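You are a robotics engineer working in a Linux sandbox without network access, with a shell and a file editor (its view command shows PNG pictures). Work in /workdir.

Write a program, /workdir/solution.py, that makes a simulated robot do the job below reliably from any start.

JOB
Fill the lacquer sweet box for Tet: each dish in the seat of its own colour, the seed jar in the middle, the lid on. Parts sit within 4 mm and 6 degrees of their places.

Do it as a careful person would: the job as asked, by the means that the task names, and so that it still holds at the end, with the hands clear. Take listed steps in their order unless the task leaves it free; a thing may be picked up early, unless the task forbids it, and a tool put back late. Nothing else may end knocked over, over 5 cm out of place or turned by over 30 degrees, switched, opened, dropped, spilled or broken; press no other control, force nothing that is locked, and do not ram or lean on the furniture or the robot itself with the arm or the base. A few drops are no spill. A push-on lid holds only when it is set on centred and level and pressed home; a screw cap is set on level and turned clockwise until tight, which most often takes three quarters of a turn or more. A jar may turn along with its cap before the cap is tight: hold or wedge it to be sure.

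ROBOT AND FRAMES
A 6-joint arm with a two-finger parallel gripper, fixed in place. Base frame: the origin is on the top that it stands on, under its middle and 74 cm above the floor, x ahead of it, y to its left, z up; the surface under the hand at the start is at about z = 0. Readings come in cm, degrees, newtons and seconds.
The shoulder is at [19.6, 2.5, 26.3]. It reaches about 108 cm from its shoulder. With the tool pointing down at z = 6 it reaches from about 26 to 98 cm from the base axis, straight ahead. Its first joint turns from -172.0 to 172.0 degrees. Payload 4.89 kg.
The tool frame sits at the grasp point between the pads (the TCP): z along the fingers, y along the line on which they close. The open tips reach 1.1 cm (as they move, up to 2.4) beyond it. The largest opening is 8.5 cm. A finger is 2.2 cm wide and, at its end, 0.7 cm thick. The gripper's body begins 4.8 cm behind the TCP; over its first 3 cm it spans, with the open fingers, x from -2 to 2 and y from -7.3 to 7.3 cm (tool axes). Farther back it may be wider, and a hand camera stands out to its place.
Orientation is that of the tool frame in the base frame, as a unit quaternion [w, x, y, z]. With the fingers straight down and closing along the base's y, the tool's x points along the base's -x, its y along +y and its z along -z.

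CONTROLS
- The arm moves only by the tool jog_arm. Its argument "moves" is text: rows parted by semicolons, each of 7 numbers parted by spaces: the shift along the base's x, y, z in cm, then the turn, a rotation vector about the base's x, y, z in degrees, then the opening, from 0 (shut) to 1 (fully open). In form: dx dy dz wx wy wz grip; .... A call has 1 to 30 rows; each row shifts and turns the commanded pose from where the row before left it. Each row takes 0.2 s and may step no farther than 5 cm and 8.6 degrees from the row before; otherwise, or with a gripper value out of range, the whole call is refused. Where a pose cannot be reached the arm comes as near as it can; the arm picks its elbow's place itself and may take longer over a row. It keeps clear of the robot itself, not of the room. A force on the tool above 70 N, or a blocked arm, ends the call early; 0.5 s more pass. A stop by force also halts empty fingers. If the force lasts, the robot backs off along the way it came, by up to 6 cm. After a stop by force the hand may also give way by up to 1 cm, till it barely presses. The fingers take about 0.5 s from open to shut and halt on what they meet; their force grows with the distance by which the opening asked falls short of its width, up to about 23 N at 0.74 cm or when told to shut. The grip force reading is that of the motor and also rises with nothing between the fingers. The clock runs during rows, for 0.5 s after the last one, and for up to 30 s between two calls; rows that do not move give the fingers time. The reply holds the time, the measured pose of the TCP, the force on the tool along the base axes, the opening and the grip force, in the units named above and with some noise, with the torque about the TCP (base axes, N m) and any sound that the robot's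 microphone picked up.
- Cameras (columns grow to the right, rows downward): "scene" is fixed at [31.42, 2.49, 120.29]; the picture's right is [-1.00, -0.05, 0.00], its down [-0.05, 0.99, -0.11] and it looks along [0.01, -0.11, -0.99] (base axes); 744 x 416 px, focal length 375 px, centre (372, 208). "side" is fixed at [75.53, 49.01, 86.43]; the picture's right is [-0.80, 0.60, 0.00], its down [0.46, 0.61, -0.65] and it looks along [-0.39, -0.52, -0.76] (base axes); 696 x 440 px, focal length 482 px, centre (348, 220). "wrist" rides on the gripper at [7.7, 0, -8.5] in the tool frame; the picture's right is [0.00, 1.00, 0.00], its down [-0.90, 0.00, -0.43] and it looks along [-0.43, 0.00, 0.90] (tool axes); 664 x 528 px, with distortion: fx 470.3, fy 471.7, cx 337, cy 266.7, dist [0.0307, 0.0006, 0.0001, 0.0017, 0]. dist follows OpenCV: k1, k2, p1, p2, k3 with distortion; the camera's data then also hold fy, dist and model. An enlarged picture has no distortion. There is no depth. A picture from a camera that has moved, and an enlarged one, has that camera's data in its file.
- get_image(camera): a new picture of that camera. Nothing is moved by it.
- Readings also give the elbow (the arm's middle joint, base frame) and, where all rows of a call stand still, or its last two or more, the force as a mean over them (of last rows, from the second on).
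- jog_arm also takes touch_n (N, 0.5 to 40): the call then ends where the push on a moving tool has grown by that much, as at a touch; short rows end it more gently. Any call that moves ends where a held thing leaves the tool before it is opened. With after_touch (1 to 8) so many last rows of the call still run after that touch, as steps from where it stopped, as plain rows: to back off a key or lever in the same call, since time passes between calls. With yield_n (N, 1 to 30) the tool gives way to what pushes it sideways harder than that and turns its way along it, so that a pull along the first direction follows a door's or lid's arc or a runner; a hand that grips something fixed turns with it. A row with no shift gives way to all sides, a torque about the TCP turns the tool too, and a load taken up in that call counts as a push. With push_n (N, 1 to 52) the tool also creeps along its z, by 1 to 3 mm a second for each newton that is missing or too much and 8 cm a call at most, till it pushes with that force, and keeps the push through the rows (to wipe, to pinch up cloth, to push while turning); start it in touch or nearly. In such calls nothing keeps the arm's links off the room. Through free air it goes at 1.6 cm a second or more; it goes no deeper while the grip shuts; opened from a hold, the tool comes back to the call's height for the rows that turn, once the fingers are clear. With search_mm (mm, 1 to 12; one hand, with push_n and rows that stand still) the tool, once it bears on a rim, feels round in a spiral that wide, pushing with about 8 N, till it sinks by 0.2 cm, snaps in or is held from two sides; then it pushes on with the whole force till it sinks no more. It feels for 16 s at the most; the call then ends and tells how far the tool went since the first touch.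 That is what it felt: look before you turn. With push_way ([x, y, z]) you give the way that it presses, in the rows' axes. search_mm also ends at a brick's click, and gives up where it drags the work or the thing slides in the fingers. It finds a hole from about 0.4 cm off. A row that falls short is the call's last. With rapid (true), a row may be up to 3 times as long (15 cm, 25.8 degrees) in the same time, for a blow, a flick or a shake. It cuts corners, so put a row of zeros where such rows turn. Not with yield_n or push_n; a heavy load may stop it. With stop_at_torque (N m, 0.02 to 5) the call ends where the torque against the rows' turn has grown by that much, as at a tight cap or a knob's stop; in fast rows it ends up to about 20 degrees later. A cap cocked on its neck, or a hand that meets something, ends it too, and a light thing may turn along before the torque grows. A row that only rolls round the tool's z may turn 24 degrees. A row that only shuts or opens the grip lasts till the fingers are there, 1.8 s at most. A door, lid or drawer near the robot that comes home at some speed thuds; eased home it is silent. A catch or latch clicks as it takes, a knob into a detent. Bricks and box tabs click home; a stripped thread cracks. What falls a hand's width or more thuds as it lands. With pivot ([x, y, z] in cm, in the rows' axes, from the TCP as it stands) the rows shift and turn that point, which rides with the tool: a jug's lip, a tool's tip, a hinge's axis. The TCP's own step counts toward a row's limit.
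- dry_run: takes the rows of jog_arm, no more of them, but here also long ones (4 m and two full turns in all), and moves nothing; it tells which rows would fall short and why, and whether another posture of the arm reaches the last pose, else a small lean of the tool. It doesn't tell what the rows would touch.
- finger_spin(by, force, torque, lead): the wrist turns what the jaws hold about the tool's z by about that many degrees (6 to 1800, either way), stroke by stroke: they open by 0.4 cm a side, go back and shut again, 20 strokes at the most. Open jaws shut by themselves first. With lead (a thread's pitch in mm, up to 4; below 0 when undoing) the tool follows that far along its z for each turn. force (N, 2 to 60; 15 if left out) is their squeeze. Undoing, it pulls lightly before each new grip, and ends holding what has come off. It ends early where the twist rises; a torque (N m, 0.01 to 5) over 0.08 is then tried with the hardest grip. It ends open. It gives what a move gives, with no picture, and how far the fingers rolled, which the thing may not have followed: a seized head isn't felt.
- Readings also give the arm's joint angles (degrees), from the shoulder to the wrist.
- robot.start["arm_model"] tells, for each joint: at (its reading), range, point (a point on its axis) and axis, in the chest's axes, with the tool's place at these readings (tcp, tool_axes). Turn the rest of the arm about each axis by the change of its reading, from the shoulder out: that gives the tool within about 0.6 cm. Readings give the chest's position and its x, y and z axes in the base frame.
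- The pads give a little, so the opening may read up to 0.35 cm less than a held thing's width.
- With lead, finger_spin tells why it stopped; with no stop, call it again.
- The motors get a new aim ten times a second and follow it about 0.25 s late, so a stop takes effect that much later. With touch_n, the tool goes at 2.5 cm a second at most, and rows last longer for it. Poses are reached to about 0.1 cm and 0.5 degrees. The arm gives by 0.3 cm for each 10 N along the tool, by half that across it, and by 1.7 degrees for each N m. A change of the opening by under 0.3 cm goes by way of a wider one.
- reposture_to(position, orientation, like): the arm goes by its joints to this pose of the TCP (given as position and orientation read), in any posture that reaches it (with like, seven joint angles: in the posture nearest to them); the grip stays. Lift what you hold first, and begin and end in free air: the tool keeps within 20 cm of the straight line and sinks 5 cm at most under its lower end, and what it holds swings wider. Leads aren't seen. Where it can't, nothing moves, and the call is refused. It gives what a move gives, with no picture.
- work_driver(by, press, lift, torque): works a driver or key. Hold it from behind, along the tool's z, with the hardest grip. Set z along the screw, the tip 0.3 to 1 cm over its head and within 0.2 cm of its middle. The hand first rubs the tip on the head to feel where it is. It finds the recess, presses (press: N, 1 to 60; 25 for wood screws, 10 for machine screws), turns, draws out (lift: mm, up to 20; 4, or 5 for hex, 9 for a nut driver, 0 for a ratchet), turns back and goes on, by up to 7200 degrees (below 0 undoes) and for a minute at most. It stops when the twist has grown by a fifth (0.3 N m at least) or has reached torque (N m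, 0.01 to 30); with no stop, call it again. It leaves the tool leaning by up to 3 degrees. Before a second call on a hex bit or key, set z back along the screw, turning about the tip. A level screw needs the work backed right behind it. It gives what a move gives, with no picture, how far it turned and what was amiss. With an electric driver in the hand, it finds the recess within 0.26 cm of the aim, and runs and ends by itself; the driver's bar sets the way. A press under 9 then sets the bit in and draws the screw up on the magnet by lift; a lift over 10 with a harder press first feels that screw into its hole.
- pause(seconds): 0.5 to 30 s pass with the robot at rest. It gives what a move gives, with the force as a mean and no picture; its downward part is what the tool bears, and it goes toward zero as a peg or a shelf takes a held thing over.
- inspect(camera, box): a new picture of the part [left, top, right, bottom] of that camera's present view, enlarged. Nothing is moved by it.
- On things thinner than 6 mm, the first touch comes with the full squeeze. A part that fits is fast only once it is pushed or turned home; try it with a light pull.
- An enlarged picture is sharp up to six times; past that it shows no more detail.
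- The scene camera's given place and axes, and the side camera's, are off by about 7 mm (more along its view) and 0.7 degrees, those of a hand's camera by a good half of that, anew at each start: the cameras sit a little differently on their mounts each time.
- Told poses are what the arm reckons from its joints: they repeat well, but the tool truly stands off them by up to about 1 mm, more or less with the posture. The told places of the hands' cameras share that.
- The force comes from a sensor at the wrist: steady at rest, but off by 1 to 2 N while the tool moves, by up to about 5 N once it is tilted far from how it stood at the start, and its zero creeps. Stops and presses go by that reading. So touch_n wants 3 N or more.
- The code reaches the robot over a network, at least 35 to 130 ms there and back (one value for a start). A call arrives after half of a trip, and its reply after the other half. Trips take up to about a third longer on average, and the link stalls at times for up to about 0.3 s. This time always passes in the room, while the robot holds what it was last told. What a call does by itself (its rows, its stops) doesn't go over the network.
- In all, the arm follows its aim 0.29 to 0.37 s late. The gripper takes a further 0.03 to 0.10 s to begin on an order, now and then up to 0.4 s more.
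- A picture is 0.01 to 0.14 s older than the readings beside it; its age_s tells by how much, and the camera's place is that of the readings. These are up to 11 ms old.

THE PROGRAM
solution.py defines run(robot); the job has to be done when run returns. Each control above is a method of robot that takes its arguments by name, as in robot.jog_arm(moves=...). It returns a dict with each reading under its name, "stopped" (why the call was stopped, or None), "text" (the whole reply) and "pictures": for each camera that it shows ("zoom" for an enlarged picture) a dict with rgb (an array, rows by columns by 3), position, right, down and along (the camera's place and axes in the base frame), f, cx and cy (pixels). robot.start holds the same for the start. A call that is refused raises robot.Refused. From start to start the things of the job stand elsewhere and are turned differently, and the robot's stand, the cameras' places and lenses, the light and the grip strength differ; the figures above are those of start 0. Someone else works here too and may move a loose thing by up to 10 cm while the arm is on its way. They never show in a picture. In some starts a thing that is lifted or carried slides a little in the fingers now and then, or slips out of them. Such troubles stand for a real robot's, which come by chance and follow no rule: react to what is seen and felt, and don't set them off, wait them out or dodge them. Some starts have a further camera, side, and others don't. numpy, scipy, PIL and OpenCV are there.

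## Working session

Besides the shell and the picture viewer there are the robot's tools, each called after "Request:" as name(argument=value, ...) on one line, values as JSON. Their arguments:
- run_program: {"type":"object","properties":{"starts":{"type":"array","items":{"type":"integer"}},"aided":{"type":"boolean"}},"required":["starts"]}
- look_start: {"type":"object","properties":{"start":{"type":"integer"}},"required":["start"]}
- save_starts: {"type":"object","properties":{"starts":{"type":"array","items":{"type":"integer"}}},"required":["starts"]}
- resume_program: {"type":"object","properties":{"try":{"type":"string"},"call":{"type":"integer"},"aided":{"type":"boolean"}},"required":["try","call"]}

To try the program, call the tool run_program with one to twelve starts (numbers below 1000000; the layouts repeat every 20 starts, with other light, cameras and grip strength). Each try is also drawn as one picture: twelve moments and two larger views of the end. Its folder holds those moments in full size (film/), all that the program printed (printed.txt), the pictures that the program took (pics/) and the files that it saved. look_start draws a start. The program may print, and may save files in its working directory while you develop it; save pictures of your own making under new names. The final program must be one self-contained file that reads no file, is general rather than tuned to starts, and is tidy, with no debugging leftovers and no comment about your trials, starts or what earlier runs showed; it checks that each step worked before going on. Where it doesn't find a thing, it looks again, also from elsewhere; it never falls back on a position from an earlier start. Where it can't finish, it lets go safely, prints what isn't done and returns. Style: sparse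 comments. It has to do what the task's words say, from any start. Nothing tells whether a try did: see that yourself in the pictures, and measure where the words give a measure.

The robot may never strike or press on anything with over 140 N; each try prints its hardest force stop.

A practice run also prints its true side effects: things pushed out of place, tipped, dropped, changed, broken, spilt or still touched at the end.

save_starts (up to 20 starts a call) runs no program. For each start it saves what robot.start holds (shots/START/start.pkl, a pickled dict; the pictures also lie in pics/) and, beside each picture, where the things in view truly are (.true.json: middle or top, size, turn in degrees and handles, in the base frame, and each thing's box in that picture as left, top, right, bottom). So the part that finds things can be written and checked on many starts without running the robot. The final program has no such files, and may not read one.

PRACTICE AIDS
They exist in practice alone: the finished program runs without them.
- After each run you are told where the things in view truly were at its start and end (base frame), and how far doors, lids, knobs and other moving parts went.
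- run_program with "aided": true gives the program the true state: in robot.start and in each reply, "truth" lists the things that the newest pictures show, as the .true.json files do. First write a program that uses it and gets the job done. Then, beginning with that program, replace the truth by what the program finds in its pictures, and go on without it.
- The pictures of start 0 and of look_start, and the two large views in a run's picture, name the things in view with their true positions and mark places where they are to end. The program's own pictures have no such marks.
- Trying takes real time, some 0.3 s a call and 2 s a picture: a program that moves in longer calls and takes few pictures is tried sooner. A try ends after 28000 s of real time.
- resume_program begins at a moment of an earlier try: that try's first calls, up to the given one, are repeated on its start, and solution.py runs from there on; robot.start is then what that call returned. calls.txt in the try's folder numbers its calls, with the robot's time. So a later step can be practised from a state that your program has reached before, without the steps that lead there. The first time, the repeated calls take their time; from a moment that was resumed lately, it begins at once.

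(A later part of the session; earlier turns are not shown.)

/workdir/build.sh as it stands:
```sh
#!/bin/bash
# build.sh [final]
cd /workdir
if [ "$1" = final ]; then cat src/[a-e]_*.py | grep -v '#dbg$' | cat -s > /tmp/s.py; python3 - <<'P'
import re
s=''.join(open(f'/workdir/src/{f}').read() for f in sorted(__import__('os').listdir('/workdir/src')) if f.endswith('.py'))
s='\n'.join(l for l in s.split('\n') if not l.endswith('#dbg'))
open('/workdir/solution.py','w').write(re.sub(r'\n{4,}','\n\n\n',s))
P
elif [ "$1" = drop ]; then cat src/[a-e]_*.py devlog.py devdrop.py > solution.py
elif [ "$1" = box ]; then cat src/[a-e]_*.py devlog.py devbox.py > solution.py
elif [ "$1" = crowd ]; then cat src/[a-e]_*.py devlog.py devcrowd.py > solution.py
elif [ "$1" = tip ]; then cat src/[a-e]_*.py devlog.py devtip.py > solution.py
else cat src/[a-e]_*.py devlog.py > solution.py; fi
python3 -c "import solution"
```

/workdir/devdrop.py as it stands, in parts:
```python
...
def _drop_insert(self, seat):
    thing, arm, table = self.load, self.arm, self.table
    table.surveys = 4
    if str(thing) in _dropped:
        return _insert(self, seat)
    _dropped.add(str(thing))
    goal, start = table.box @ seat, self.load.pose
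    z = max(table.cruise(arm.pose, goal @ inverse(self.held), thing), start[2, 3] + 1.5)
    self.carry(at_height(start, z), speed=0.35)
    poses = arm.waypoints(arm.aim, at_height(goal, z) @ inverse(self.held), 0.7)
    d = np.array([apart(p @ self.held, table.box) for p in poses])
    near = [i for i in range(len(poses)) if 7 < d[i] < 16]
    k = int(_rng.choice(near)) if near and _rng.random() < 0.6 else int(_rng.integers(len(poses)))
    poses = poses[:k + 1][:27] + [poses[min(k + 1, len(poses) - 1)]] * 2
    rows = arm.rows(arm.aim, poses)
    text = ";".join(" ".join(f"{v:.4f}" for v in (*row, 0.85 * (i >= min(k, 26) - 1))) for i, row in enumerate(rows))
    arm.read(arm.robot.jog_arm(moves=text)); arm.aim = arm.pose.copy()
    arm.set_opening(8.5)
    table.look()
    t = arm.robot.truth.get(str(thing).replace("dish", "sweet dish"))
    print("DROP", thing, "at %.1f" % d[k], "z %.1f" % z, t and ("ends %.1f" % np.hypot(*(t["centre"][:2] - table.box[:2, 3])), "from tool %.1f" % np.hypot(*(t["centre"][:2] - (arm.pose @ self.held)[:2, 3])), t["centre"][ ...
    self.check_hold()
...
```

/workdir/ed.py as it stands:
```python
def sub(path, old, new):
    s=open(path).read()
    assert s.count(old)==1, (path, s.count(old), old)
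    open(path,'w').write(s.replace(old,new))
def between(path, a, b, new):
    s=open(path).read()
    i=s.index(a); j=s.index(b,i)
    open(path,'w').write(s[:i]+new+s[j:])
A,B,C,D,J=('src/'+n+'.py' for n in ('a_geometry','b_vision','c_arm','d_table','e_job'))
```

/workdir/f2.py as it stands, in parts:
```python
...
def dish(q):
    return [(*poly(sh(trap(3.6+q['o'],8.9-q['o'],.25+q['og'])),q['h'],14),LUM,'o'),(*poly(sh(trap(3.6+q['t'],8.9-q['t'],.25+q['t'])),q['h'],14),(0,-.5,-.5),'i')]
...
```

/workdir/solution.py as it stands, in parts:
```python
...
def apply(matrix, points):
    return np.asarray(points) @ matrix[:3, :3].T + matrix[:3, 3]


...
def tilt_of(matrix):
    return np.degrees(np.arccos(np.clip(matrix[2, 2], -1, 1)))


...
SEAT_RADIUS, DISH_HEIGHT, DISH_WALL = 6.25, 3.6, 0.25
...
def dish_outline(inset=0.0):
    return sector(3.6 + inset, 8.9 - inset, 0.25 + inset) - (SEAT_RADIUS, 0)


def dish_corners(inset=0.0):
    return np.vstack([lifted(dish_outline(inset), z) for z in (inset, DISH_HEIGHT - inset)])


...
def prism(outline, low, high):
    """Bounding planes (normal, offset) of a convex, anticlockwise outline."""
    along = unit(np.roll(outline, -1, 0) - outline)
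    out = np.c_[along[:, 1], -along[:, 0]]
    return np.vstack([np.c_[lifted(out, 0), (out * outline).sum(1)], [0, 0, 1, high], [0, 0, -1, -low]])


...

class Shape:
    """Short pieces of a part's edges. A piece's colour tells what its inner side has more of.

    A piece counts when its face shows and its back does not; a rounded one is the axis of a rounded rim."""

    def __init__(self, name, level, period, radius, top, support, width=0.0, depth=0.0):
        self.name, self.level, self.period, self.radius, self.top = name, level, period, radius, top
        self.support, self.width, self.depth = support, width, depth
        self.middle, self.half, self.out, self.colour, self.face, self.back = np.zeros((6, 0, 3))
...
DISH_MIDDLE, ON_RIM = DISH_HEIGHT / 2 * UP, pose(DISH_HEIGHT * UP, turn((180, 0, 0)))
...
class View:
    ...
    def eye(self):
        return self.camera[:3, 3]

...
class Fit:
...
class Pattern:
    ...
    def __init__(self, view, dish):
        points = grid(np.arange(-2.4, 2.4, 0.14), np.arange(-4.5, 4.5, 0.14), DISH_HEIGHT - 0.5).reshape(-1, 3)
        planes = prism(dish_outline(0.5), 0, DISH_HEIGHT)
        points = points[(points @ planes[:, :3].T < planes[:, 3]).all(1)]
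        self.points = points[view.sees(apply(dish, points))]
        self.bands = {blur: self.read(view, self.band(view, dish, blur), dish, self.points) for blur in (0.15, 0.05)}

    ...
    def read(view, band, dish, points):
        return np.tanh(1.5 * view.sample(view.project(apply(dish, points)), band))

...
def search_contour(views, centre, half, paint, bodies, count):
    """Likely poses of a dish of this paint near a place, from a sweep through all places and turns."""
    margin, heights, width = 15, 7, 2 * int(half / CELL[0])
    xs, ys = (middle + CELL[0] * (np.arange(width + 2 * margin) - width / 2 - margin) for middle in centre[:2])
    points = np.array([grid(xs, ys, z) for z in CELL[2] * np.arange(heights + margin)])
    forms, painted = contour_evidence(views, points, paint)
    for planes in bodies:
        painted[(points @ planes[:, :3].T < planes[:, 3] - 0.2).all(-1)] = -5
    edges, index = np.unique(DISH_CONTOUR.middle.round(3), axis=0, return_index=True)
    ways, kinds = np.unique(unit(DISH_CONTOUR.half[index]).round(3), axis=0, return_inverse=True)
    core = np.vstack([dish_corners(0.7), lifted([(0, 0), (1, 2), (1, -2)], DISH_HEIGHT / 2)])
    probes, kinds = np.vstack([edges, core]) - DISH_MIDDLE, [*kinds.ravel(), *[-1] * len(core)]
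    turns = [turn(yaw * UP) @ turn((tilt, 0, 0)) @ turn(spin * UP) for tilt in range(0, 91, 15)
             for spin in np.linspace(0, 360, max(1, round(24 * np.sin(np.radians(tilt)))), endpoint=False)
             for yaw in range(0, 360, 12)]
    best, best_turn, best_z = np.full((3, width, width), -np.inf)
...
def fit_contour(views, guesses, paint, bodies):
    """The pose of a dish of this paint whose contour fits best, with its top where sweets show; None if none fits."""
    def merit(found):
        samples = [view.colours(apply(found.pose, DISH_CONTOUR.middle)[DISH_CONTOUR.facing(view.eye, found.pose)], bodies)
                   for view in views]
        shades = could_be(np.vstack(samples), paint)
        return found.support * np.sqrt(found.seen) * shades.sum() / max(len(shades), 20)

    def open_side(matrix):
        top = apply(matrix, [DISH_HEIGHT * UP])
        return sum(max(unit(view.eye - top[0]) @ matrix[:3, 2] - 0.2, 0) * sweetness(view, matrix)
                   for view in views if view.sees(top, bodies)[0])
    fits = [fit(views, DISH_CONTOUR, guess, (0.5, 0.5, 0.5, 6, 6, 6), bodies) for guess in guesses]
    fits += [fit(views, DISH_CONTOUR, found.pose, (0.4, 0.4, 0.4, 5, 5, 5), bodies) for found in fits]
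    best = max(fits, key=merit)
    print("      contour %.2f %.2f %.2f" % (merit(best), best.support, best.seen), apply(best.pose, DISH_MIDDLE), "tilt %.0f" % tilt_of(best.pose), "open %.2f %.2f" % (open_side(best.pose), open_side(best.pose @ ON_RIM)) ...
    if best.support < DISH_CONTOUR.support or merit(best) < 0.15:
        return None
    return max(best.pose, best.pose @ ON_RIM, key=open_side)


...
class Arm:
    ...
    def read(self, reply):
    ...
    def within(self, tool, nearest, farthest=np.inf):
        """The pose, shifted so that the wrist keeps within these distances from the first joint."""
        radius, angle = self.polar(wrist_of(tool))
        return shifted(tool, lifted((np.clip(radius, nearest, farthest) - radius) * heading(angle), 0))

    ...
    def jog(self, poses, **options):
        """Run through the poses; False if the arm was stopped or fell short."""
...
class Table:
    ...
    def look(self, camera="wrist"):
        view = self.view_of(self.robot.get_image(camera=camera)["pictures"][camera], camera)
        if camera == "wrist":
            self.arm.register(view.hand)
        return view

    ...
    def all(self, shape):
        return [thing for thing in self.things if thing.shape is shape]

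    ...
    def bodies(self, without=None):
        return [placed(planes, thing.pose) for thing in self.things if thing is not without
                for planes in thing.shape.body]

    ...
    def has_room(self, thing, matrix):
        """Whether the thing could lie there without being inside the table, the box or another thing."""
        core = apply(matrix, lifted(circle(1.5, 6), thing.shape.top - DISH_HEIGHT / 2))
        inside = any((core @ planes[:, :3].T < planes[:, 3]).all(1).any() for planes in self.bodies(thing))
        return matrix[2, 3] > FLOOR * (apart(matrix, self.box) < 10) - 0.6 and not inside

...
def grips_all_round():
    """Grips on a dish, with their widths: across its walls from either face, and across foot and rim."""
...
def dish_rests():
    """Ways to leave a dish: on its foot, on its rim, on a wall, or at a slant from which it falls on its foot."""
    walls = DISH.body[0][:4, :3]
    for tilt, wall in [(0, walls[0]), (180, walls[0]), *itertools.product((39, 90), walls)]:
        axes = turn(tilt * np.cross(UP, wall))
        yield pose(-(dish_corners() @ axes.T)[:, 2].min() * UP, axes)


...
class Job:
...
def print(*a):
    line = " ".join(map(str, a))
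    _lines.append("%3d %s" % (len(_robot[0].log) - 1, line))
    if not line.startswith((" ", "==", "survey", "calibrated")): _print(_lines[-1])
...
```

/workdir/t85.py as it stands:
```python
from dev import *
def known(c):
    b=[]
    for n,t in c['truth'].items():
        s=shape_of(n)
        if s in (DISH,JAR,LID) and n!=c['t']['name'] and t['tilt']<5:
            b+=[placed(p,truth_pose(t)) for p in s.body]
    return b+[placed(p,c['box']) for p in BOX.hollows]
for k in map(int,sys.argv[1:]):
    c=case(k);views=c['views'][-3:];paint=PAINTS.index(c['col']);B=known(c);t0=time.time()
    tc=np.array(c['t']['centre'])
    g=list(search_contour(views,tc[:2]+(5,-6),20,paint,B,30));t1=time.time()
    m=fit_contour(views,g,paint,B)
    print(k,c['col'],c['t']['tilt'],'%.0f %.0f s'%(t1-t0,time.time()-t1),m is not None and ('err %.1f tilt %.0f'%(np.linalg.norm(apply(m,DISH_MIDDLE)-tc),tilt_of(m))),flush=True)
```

```bash
cd /workdir && python3 - <<'P'
from ed import *
sub(B,'''    best = max(fits, key=merit)
''','''    fits = [found for found in fits if not any(within(planes, apply(found.pose, dish_corners(0.7))).any() for planes in bodies)]
    best = max(fits, key=merit, default=Fit(np.eye(4)))
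''')
sub(B,'''        painted[(points @ planes[:, :3].T < planes[:, 3] - 0.2).all(-1)] = -5''','''        painted[within(planes, points, 0.2)] = -5''')
sub(A,'''class Shape:''','''def within(planes, points, depth=0.0):
    return (points @ planes[:, :3].T < planes[:, 3] - depth).all(-1)


class Shape:''')
sub(B,'''        planes = prism(dish_outline(0.5), 0, DISH_HEIGHT)
        points = points[(points @ planes[:, :3].T < planes[:, 3]).all(1)]
''','''        points = points[within(prism(dish_outline(0.5), 0, DISH_HEIGHT), points)]
''')
sub(D,'''any((core @ planes[:, :3].T < planes[:, 3]).all(1).any() for planes in self.bodies(thing))''','''any(within(planes, core).any() for planes in self.bodies(thing))''')
s=open('devdrop.py').read()
s=s.replace("    table.surveys = 4\n","").replace("_rng.random() < 0.6","_rng.random() < 0.85").replace("7 < d[i] < 16","6.5 < d[i] < 14")
s=s.replace('''    poses = poses[:k + 1][:27] + [poses[min(k + 1, len(poses) - 1)]] * 2
''','''    if k > 20:
        arm.jog(poses[:k - 10]); poses, d, k = poses[k - 10:], d[k - 10:], 10
    poses = poses[:k + 1] + [poses[min(k + 1, len(poses) - 1)]] * 2
''')
s+='''
_turn_up = Job.turn_up
def _logged_turn(self, dish, move, views):
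    name = str(dish).replace("dish", "sweet dish")
    t = self.arm.robot.truth.get(name); before = t and (t["tilt"], "err %.1f" % np.linalg.norm(apply(dish.pose, DISH_MIDDLE) - t["centre"]))
    tilt = tilt_of(dish.pose)
    _turn_up(self, dish, move, views)
    self.table.look()
    t = self.arm.robot.truth.get(name)
    print("TURNED", dish, "%.0f" % tilt, before, move.key, move.width, "->", t and t["tilt"])
Job.turn_up = _logged_turn
'''
open('devdrop.py','w').write(s)
P
./build.sh drop; python3 t85.py 9; cat > t86.py <<'P'
import solution as S, numpy as np, time
np.set_printoptions(precision=2,suppress=True,linewidth=200)
G=list(S.grips_all_round());print(len(G),len(list(S.dish_rests())))
for r in S.dish_rests(): print(round(S.tilt_of(r)),r[:3,3],S.apply(r,S.DISH_MIDDLE))
print(G[44][0],G[44+24][0])
P
python3 t86.py
```

```text
      contour 0.35 0.70 1.00 [ 45.96 -16.67   1.87] tilt 1 open 1.43 0.00
9 red 0 15 5 s err 0.2 tilt 1
92 10
0 [-0. -0. -0.] [0.  0.  1.8]
180 [0.  0.  3.6] [-0.  -0.   1.8]
39 [0.   0.   1.81] [-0.57 -0.98  3.21]
39 [0.   0.   1.67] [1.13 0.   3.07]
39 [0.   0.   1.81] [-0.57  0.98  3.21]
39 [0.   0.   1.67] [-1.13  0.    3.07]
90 [0.   0.   2.88] [-0.9  -1.56  2.88]
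90 [0.   0.   2.65] [1.8  0.   2.65]
90 [0.   0.   2.88] [-0.9   1.56  2.88]
90 [0.   0.   2.65] [-1.8   0.    2.65]
[[-0.   -0.   -1.    3.47]
 [-1.    0.    0.    0.  ]
 [ 0.    1.   -0.    1.8 ]
 [ 0.    0.    0.    1.  ]] [[ 0.    0.    1.   -3.47]
 [ 1.   -0.   -0.    0.  ]
 [ 0.    1.   -0.    1.8 ]
 [ 0.    0.    0.    1.  ]]
```

```bash
cd /workdir && ls && wc -l src/* && cat build.sh && cat devdrop.py
```

```text
a.txt
b.txt
build.sh
cal0.pkl
colours.pkl
data8.py
dev.py
dev0.py
devbox.py
devcrowd.py
devdrop.py
devfit.py
devlog.py
devscan.py
devtip.py
ed.py
exp1.py
exp2.py
exp3.py
exp4.py
exp5.py
exp6.py
exp7.py
f1.py
f2.py
f3.py
final_035.py
final_037.py
ik.py
mont.py
moved.py
pics
runs
seats.pkl
shots
show.py
solid.py
solution.py
src
src_012
src_015
src_018
src_023
src_025
src_032
src_036
src_037
start0
stats.py
t1.py
t10.py
t11.py
t12.py
t13.py
t14.py
t15.py
t16.py
t17.py
t18.py
t19.py
t2.py
t20.py
t21.py
t22.py
t23.py
t24.py
t3.py
t30.py
t31.py
t32.py
t33.py
t34.py
t35.py
t36.py
t4.py
t40.py
t41.py
t42.py
t43.py
t44.py
t45.py
t46.py
t47.py
t48.py
t49.py
t5.py
t50.py
t51.py
t52.py
t53.py
t54.py
t55.py
t56.py
t57.py
t58.py
t59.py
t6.py
t60.py
t61.py
t62.py
t63.py
t64.py
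t65.py
t66.py
t67.py
t68.py
t69.py
t7.py
t70.py
t71.py
t72.py
t73.py
t74.py
t8.py
t80.py
t81.py
t82.py
t83.py
t84.py
t85.py
t86.py
t9.py
tile.py
tumble
  312 src/a_geometry.py
  478 src/b_vision.py
  169 src/c_arm.py
  484 src/d_table.py
  539 src/e_job.py
 1982 total
#!/bin/bash
# build.sh [final]
cd /workdir
if [ "$1" = final ]; then cat src/[a-e]_*.py | grep -v '#dbg$' | cat -s > /tmp/s.py; python3 - <<'P'
import re
s=''.join(open(f'/workdir/src/{f}').read() for f in sorted(__import__('os').listdir('/workdir/src')) if f.endswith('.py'))
s='\n'.join(l for l in s.split('\n') if not l.endswith('#dbg'))
open('/workdir/solution.py','w').write(re.sub(r'\n{4,}','\n\n\n',s))
P
elif [ "$1" = drop ]; then cat src/[a-e]_*.py devlog.py devdrop.py > solution.py
elif [ "$1" = box ]; then cat src/[a-e]_*.py devlog.py devbox.py > solution.py
elif [ "$1" = crowd ]; then cat src/[a-e]_*.py devlog.py devcrowd.py > solution.py
elif [ "$1" = tip ]; then cat src/[a-e]_*.py devlog.py devtip.py > solution.py
else cat src/[a-e]_*.py devlog.py > solution.py; fi
python3 -c "import solution"

del NEEDED[JAR]; del NEEDED[LID]
_insert, _dropped = Job.insert, set()
_rng = np.random.default_rng()
def _drop_insert(self, seat):
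    thing, arm, table = self.load, self.arm, self.table
    if str(thing) in _dropped:
        return _insert(self, seat)
    _dropped.add(str(thing))
    goal, start = table.box @ seat, self.load.pose
    z = max(table.cruise(arm.pose, goal @ inverse(self.held), thing), start[2, 3] + 1.5)
    self.carry(at_height(start, z), speed=0.35)
    poses = arm.waypoints(arm.aim, at_height(goal, z) @ inverse(self.held), 0.7)
    d = np.array([apart(p @ self.held, table.box) for p in poses])
    near = [i for i in range(len(poses)) if 6.5 < d[i] < 14]
    k = int(_rng.choice(near)) if near and _rng.random() < 0.85 else int(_rng.integers(len(poses)))
    if k > 20:
        arm.jog(poses[:k - 10]); poses, d, k = poses[k - 10:], d[k - 10:], 10
    poses = poses[:k + 1] + [poses[min(k + 1, len(poses) - 1)]] * 2
    rows = arm.rows(arm.aim, poses)
    text = ";".join(" ".join(f"{v:.4f}" for v in (*row, 0.85 * (i >= min(k, 26) - 1))) for i, row in enumerate(rows))
    arm.read(arm.robot.jog_arm(moves=text)); arm.aim = arm.pose.copy()
    arm.set_opening(8.5)
    table.look()
    t = arm.robot.truth.get(str(thing).replace("dish", "sweet dish"))
    print("DROP", thing, "at %.1f" % d[k], "z %.1f" % z, t and ("ends %.1f" % np.hypot(*(t["centre"][:2] - table.box[:2, 3])), "from tool %.1f" % np.hypot(*(t["centre"][:2] - (arm.pose @ self.held)[:2, 3])), t["centre"][2], "tilt", t["tilt"], t["foot_top_z"]))
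    self.check_hold()
Job.insert = _drop_insert

_turn_up = Job.turn_up
def _logged_turn(self, dish, move, views):
    name = str(dish).replace("dish", "sweet dish")
    t = self.arm.robot.truth.get(name); before = t and (t["tilt"], "err %.1f" % np.linalg.norm(apply(dish.pose, DISH_MIDDLE) - t["centre"]))
    tilt = tilt_of(dish.pose)
    _turn_up(self, dish, move, views)
    self.table.look()
    t = self.arm.robot.truth.get(name)
    print("TURNED", dish, "%.0f" % tilt, before, move.key, move.width, "->", t and t["tilt"])
Job.turn_up = _logged_turn
```

```bash
cd /workdir && cat src/a_geometry.py src/c_arm.py
```

```text
"""Fill the lacquer sweet box: six dishes by colour, the seed jar, the lid. Lengths in cm."""
import itertools
from dataclasses import dataclass, field

import cv2
import numpy as np
from scipy.optimize import least_squares, linear_sum_assignment
from scipy.spatial import cKDTree
from scipy.spatial.transform import Rotation

# ---------------------------------------------------------------- poses

UP = np.array([0.0, 0.0, 1.0])
FINGERS_DOWN = np.diag([-1.0, 1.0, -1.0])


def turn(vector):
    return Rotation.from_rotvec(vector, degrees=True).as_matrix()


def turn_vector(matrix):
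    return Rotation.from_matrix(matrix).as_rotvec(degrees=True)


def pose(place=(0, 0, 0), axes=None):
    result = np.eye(4)
    result[:3, 3] = place
    if axes is not None:
        result[:3, :3] = axes
    return result


def upright(x, y, z, yaw):
    return pose((x, y, z), turn(yaw * UP))


def step_pose(step):
    return pose(step[:3], turn(step[3:]))


def pose_step(matrix):
    return np.r_[matrix[:3, 3], turn_vector(matrix[:3, :3])]


def inverse(matrix):
    return np.linalg.inv(matrix)


def apply(matrix, points):
    return np.asarray(points) @ matrix[:3, :3].T + matrix[:3, 3]


def shifted(matrix, shift):
    return pose(shift) @ matrix


def at_height(matrix, z):
    return shifted(matrix, (z - matrix[2, 3]) * UP)


def yaw_of(matrix):
    return np.degrees(np.arctan2(matrix[1, 0] - matrix[0, 1], matrix[0, 0] + matrix[1, 1]))


def tilt_of(matrix):
    return np.degrees(np.arccos(np.clip(matrix[2, 2], -1, 1)))


def tipped(matrix):
    return tilt_of(matrix) > 60


def tumbled(matrix):
    return tilt_of(matrix) > 22


def wrap(angle, period=360):
    return (angle + period / 2) % period - period / 2


def apart(a, b):
    return float(np.linalg.norm(a[:2, 3] - b[:2, 3]))


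def levelled(matrix):
    return upright(*matrix[:3, 3], yaw_of(matrix))


def turned_like(matrix, other, period):
    """The pose, turned by whole periods about its own z to lie nearest to the other."""
    gap = wrap(yaw_of(other) - yaw_of(matrix))
    return matrix @ upright(0, 0, 0, round(gap / period) * period if period else gap)


def unit(vector):
    return vector / (np.linalg.norm(vector, axis=-1, keepdims=True) + 1e-12)


def heading(angle):
    return np.stack([np.cos(np.radians(angle)), np.sin(np.radians(angle))], -1)


def angle_of(vector):
    return np.degrees(np.arctan2(vector[1], vector[0]))


def lifted(points, z):
    points = np.asarray(points, float)
    return np.concatenate([points, np.full(points.shape[:-1] + (1,), z)], -1)


# ---------------------------------------------------------------- the parts

FLOOR, WALL_TOP, RING_TOP = 1.6, 3.2, 2.4
SEAT_RADIUS, DISH_HEIGHT, DISH_WALL = 6.25, 3.6, 0.25
JAR_HEIGHT, LID_TOP, KNOB_TOP, BOARD = 5.6, 6.58, 9.1, 0.8

ANY, BRIGHT = np.zeros(3), np.full(3, 0.58)
RED, YELLOW = np.array([0.82, -0.41, -0.41]), np.array([-0.1, 0.95, -0.3])
GOLD = np.array([0.41, 0.41, -0.82])


def hexagon(apothem):
    return apothem / np.cos(np.pi / 6) * heading(np.arange(30, 390, 60))


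def circle(radius, count=24):
    return radius * heading(np.arange(count) * 360 / count)


def sector(inner, outer, gap):
    near, far = (np.array([inner, outer]) * 0.5 - gap) / np.cos(np.pi / 6)
    return np.array([(inner, -near), (outer, -far), (outer, far), (inner, near)])


def dish_outline(inset=0.0):
    return sector(3.6 + inset, 8.9 - inset, 0.25 + inset) - (SEAT_RADIUS, 0)


def dish_corners(inset=0.0):
    return np.vstack([lifted(dish_outline(inset), z) for z in (inset, DISH_HEIGHT - inset)])


def spun(points, angle):
    return np.asarray(points) @ turn(angle * UP)[:2, :2].T


def prism(outline, low, high):
    """Bounding planes (normal, offset) of a convex, anticlockwise outline."""
    along = unit(np.roll(outline, -1, 0) - outline)
    out = np.c_[along[:, 1], -along[:, 0]]
    return np.vstack([np.c_[lifted(out, 0), (out * outline).sum(1)], [0, 0, 1, high], [0, 0, -1, -low]])


def placed(planes, matrix):
    normals = planes[:, :3] @ matrix[:3, :3].T
    return np.c_[normals, planes[:, 3] + normals @ matrix[:3, 3]]


def within(planes, points, depth=0.0):
    return (points @ planes[:, :3].T < planes[:, 3] - depth).all(-1)


class Shape:
    """Short pieces of a part's edges. A piece's colour tells what its inner side has more of.

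    A piece counts when its face shows and its back does not; a rounded one is the axis of a rounded rim."""

    def __init__(self, name, level, period, radius, top, support, width=0.0, depth=0.0):
        self.name, self.level, self.period, self.radius, self.top = name, level, period, radius, top
        self.support, self.width, self.depth = support, width, depth
        self.middle, self.half, self.out, self.colour, self.face, self.back = np.zeros((6, 0, 3))
        self.rounding = np.zeros(0)
        self.hollows, self.body = [], []

    def add(self, middle, half, out, colour, face=UP, rounding=0.0, back=0.0):
        for name, value in dict(middle=middle, half=half, out=out, colour=colour, face=face, back=back).items():
            setattr(self, name, np.vstack([getattr(self, name), np.broadcast_to(value, middle.shape)]))
        self.rounding = np.r_[self.rounding, [rounding] * len(middle)]

    def facing(self, eye, matrix):
        sight = unit(apply(inverse(matrix), eye) - self.middle)
        return ((sight * self.face).sum(1) > 0.12) & ((sight * self.back).sum(1) < 0.02)

    def line(self, a, b, z, colour, length, face=(0, 1), rounding=0.0):
        along = lifted(unit(b - a), 0)
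        span = np.linalg.norm(b - a) - 0.5
        count = max(1, round(span / length))
        out = np.cross(along, UP)
        middle = lifted(a, z) + along * (0.25 + (np.arange(count)[:, None] + 0.5) * span / count)
        self.add(middle, along * span / count / 2, out, colour, face[0] * out + face[1] * UP, rounding)

    def loop(self, outline, *how):
        for a, b in zip(outline, np.roll(outline, -1, 0)):
            self.line(a, b, *how)

    def arc(self, centre, radius, angles, z, colour, length, face=(0, 1)):
        out = lifted(heading(angles), 0)
        self.add(lifted(centre, z) + radius * out, np.cross(UP, out) * length / 2, out, colour,
                 face[0] * out + face[1] * UP)


def make_box():
    box = Shape("box", level=RING_TOP, period=60, radius=12.3, top=WALL_TOP, support=0.3)
    box.loop(hexagon(9.7), WALL_TOP, RED, 1.3)
    box.loop(hexagon(9.0), WALL_TOP, -RED, 1.3)
    box.loop(hexagon(3.5), RING_TOP, RED, 1.0)
    box.arc((0, 0), 2.81, np.arange(0, 360, 20), RING_TOP, -RED, 0.4)
    box.hollows += [prism(hexagon(3.55), 0, RING_TOP - 0.06), prism(hexagon(9.6), 0, FLOOR - 0.3)]
    divider = np.array([(4.1, -0.15), (10.0, -0.15), (10.0, 0.15), (4.1, 0.15)])
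    for angle in range(0, 360, 60):
        box.loop(spun(sector(4.1, 8.42, 0.74), angle), FLOOR + 0.04, BRIGHT, 1.3)
        corners = spun(divider, angle + 30)
        box.line(corners[0], corners[1], RING_TOP, GOLD, 1.4)
        box.line(corners[2], corners[3], RING_TOP, GOLD, 1.4)
        box.hollows += [prism(corners, 0, RING_TOP - 0.06),
                        prism(spun(sector(8.95, 9.7, 0), angle), 0, WALL_TOP - 0.06)]
    box.body = [prism(hexagon(9.8), 0, WALL_TOP)]
    box.trace = [hexagon(9.7), hexagon(9.0), hexagon(3.5), circle(2.8)]
    box.trace += [spun(sector(3.8, 8.7, 0.45), angle) for angle in range(0, 360, 60)]
    return box


def make_dish():
    dish = Shape("dish", level=DISH_HEIGHT, period=360, radius=5.6, top=DISH_HEIGHT, support=0.52,
                 width=5.3, depth=1.5)
    rim = DISH_WALL / 2
    dish.loop(dish_outline(rim), DISH_HEIGHT - rim, ANY, 0.7, (-1, 0.17), rim)
    dish.loop(dish_outline(rim)[::-1], DISH_HEIGHT - rim, ANY, 0.7, (-1, 0.07), rim)
    dish.body = [prism(dish_outline(-0.08), 0, DISH_HEIGHT + 0.05)]
    dish.trace = [dish_outline(DISH_WALL / 2)]
    return dish


def make_dish_contour():
    """The edges that part a dish from its background, however it lies."""
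    contour = Shape("dish", level=DISH_HEIGHT, period=360, radius=5.6, top=DISH_HEIGHT, support=0.48)
    rim = DISH_WALL / 2
    corners = dish_corners(rim)
    for pair in itertools.permutations(prism(dish_outline(rim), rim, DISH_HEIGHT - rim), 2):
        ends = corners[np.isclose(lifted(corners, -1) @ np.transpose(pair), 0).all(1)]
        if len(ends):
            edge, (face, back) = ends[1] - ends[0], np.array(pair)[:, :3]
            count = round(np.linalg.norm(edge) / 0.8)
            contour.add(ends[0] + np.outer(np.arange(1, count) / count, edge), edge / count / 2, face + back, ANY,
                        face, rim, back)
    return contour


def make_jar():
    jar = Shape("jar", level=JAR_HEIGHT - 0.15, period=0, radius=2.8, top=JAR_HEIGHT, support=0.42,
                width=5.5, depth=1.4)
    jar.arc((0, 0), 2.75, np.arange(0, 360, 10), JAR_HEIGHT - 0.3, GOLD, 0.3, (0.7, 0.7))
    jar.arc((0, 0), 2.4, np.arange(5, 360, 10), JAR_HEIGHT, ANY, 0.3)
    jar.body = [prism(circle(2.85, 12), 0, JAR_HEIGHT)]
    jar.trace = [circle(2.65)]
    return jar


def make_tipped_jar():
    """The edges that show when the jar lies ON_SIDE, and the outline that it then has from above."""
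    jar = make_jar()
    jar.level, jar.period, jar.radius, jar.support = 3.4, 360, 4.0, 0.31
    radial = lifted(heading(np.arange(0, 360, 10)), 0)
    for z, radius, colour in ((0, 2.65, ANY), (4.7, 2.75, GOLD)):
        jar.add(radius * radial + z * UP, 0.2 * np.cross(UP, radial), -UP, colour, radial)
    for face, side in itertools.product(radial[::9], (UP, -UP)):
        jar.add(np.outer(np.arange(0.5, 4.5, 0.5), UP), 0.25 * UP, np.cross(side, face), ANY, face, 2.68)
    jar.trace = [np.array([(-2.8, -2.7), (end, -2.7), (end, 2.7), (-2.8, 2.7)]) for end in (1.9, 2.8)]
    return jar


def make_lid():
    lid = Shape("lid", level=LID_TOP, period=60, radius=12.1, top=KNOB_TOP, support=0.33, width=2.8, depth=1.9)
    lid.loop(hexagon(10.36), LID_TOP - 0.15, RED, 1.5)
    lid.arc((0, 0), 8.19, np.arange(0, 360, 7.5), LID_TOP, YELLOW, 0.6)
    lid.arc((0, 0), 7.95, np.arange(0, 360, 7.5), LID_TOP, -YELLOW, 0.6)
    corners = np.arange(30, 390, 60)
    for flower, petal in itertools.product(corners, corners):
        centre = 5.1 * heading(flower) + 0.94 * heading(petal)
        lid.arc(centre, 0.555, petal + np.array([-45, 0, 45]), LID_TOP, YELLOW, 0.12)
    lid.hollows = [prism(circle(1.55, 12), LID_TOP + 0.1, KNOB_TOP)]
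    lid.body = [prism(hexagon(10.5), 0, LID_TOP)] + lid.hollows
    lid.trace = [hexagon(10.4), circle(8.07, 60)] + [circle(1.4) + 5.1 * heading(a) for a in corners]
    return lid


BOX, DISH, JAR, LID = make_box(), make_dish(), make_jar(), make_lid()
DISH_CONTOUR, TIPPED_JAR = make_dish_contour(), make_tipped_jar()
DISH_MIDDLE, ON_RIM = DISH_HEIGHT / 2 * UP, pose(DISH_HEIGHT * UP, turn((180, 0, 0)))
MIDDLE_SEAT = pose(FLOOR * UP)
ON_SIDE = pose((-JAR_HEIGHT / 2, 0, 2.72), turn((0, 90, 0)))


def as_seen(shape, matrix):
    return TIPPED_JAR if shape is JAR and tipped(matrix) else shape


def dish_seat(angle):
    return upright(0, 0, FLOOR, angle) @ pose((SEAT_RADIUS, 0, 0))


def tip_reach(opening):
    return float(np.interp(opening, [0, 3.4, 5.5, 6.8, 8.5], [2.41, 2.35, 2.02, 1.75, 1.13]))


def finger_bodies(opening):
    pad, tip = opening / 2 - 0.08, tip_reach(opening) + 0.1
    outline = np.array([(pad, -5), (8.5, -5), (pad + 2.0, tip - 2.2), (pad + 1.0, tip), (pad, tip)])
    return [placed(prism(outline, -1.25, 1.25), pose(axes=np.array([[0, 0, s], [s, 0, 0], [0, 1, 0]])))
            for s in (1, -1)]



# ---------------------------------------------------------------- the arm

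FULL_OPENING = 8.5
WRIST_LENGTH, WRIST_STEP = 24.2, 10.0
ROLL_LIMIT = 168


def tool_pose(place, yaw, lean=(0, 0, 0)):
    """A positive lean about y takes the wrist away from the camera's side."""
    return pose(place, turn(yaw * UP) @ turn(lean) @ FINGERS_DOWN)


def tool_angles(tool):
    axes = tool[:3, :3] @ FINGERS_DOWN
    yaw = yaw_of(axes)
    return yaw, turn_vector(turn(-yaw * UP) @ axes)


def wrist_of(tool):
    return tool[:3, 3] - WRIST_LENGTH * tool[:3, 2]


class Arm:
    """Moves the tool. Poses are in the frame in which the wrist camera's place is given."""

    def __init__(self, robot):
        self.robot, start = robot, robot.start
        model = start["arm_model"]
        self.axis = np.array(model["point"][0][:2])
        self.shoulder = lifted(self.axis, start["chest position"][2] + model["point"][1][2])
        out = np.array(model["point"][-1][:2]) - self.axis
        self.sidestep = float(out @ heading(model["at"][0] + 90))
        self.offset, self.bumps = np.zeros(3), []
        self.read(start)
        self.aim = self.pose.copy()
        self.grip = min(self.opening / FULL_OPENING, 1.0)

    def read(self, reply):
        w, x, y, z = reply["orientation"]
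        self.pose = pose(np.array(reply["position"]) + self.offset, Rotation.from_quat([x, y, z, w]).as_matrix())
        self.opening = reply["opening"]
        self.force = np.array(reply.get("mean force", reply["force"]))  #dbg
        self.stopped = reply["stopped"]
        if "leant on something" in reply["text"] or "on something outside" in reply["text"]:
            self.bumps.append(self.housings(self.pose)[0])

    def register(self, hand):
        """Take the hand's pose, as a picture gives it, for the start of the next move."""
        change = hand[:3, 3] - self.pose[:3, 3]
        if np.linalg.norm(change) < 0.6:
            self.offset += change
        self.aim, self.pose = hand.copy(), hand.copy()

    def polar(self, place):
        out = place[:2] - self.axis
        return np.linalg.norm(out), angle_of(out)

    def bearing(self, place):
        """Angle of the first joint when the wrist is over this place."""
        radius, angle = self.polar(place)
        return angle - np.degrees(np.arcsin(np.clip(self.sidestep / radius, -1, 1)))

    def roll(self, tool):
        return wrap(tool_angles(tool)[0] - self.bearing(wrist_of(tool)))

    def housings(self, tool):
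        """Middles of the bulky joints between forearm and hand, the forearm's end first."""
        wrist = wrist_of(tool)
        out, left = lifted(heading(self.bearing(wrist) + np.array([0, 90])), 0)
        middle = wrist + WRIST_STEP * unit(np.cross(left, tool[:3, 2]))
        forearm = middle - self.sidestep * left
        return np.array([forearm, forearm - 8 * out + 5 * UP, (forearm + middle) / 2, middle, wrist])

    def span(self, tool):
        """From the shoulder to the forearm's end; the elbow folds no farther than to about 15 cm."""
        return np.linalg.norm(self.housings(tool)[0] - self.shoulder)

    def within(self, tool, nearest, farthest=np.inf):
        """The pose, shifted so that the wrist keeps within these distances from the first joint."""
        radius, angle = self.polar(wrist_of(tool))
        return shifted(tool, lifted((np.clip(radius, nearest, farthest) - radius) * heading(angle), 0))

    def path(self, a, b):
        """Poses from a to b, round the base, turning the way that the last joint allows."""
        ends = []
        for end in (a, b):
            yaw, lean = tool_angles(end)
            ends.append([*self.polar(end[:3, 3]), end[2, 3], yaw, self.polar(wrist_of(end))[0], *lean])
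        first, change = np.array(ends[0]), np.subtract(ends[1], ends[0])
        change[1] = wrap(change[1])
        twist = change[1] + self.roll(b) - self.roll(a)
        change[3] = twist + wrap(change[3] - twist)
        bulge = min(0.002 * abs(change[3]) * np.linalg.norm(first[5:] + change[5:] / 2), 8)

        def at(share):
            radius, angle, z, yaw, wrist, *lean = first + share * change
            tool = tool_pose(lifted(self.axis + radius * heading(angle), z), yaw, lean)
            return self.within(tool, min(wrist + bulge * np.sin(np.pi * share), 38))
        return at

    def waypoints(self, a, b, speed):
        at = self.path(a, b)
        rows = self.rows(a, [at(share) for share in np.arange(1, 25) / 24])
        need = 24 * max(np.linalg.norm(rows[:, :3], axis=1).max() / 4.7,
                        np.linalg.norm(rows[:, 3:], axis=1).max() / 8.2) / speed
        if need < 0.4:
            return [b]
        ramp = min(2, int(need))
        pace = np.minimum(np.arange(1, int(need) + ramp + 3), ramp + 1).astype(float)
        pace = np.minimum(pace, pace[::-1])
        return [at(share) for share in np.cumsum(pace) / pace.sum()]

    @staticmethod
    def rows(start, poses):
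        return np.array([np.r_[b[:3, 3] - a[:3, 3], turn_vector(b[:3, :3] @ a[:3, :3].T)]
                         for a, b in zip([start, *poses], poses)])

    def text(self, poses):
        return ";".join(" ".join(f"{v:.4f}" for v in (*row, self.grip)) for row in self.rows(self.aim, poses))

    def jog(self, poses, **options):
        """Run through the poses; False if the arm was stopped or fell short."""
        for part in np.array_split(np.array(poses), -(-len(poses) // 30)):
            self.read(self.robot.jog_arm(moves=self.text(part), **options))
            miss = pose_step(inverse(part[-1]) @ self.pose)
            if self.stopped or np.linalg.norm(miss[:3]) > 0.7 or np.linalg.norm(miss[3:]) > 3:
                self.aim = self.pose.copy()
                return False
            self.aim = part[-1]
        return True

    def go(self, *targets, speed=1.0, opening=None, **options):
        if opening is not None:
            self.grip = min(opening / FULL_OPENING, 1.0)
        poses = [p for a, b in zip([self.aim, *targets], targets) for p in self.waypoints(a, b, speed)]
        return self.jog(poses + ([] if options else [poses[-1]]), **options)

    def set_opening(self, opening):
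        self.grip = min(opening / FULL_OPENING, 1.0)
        self.jog([self.aim] * 3)

    def samples(self, targets):
        poses = []
        for a, b in zip(targets, targets[1:]):
            count = 1 if apart(a, b) < 8 and abs(self.roll(a) - self.roll(b)) < 30 else 6
            poses += map(self.path(a, b), np.arange(1, count + 1) / count)
        return poses

    def reaches(self, *targets):
        if any(abs(self.roll(target)) > ROLL_LIMIT for target in targets):
            return False
        try:
            reply = self.robot.dry_run(moves=self.text(self.samples([self.aim, *targets])))
        except self.robot.Refused:
            return False
        return "every row is in reach" in reply["text"]

    def gaze(self, point, place, yaw):
        """A pose near place from which the wrist camera has the point in view, clear of the fingers."""
        sight = turn((0, -19, 0)) @ UP
        bearing = self.bearing(place)
        tool = tool_pose(place, bearing + np.clip(wrap(yaw - bearing), -140, 140))
        for _ in range(6):
            tool = self.within(tool, 33, 75)
            wanted = unit(point - (tool @ CAMERA_ON_TOOL)[:3, 3])
            tool[:3, :3] = turn(np.degrees(np.cross(tool[:3, :3] @ sight, wanted))) @ tool[:3, :3]
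        return self.within(tool, 33, 75)
```

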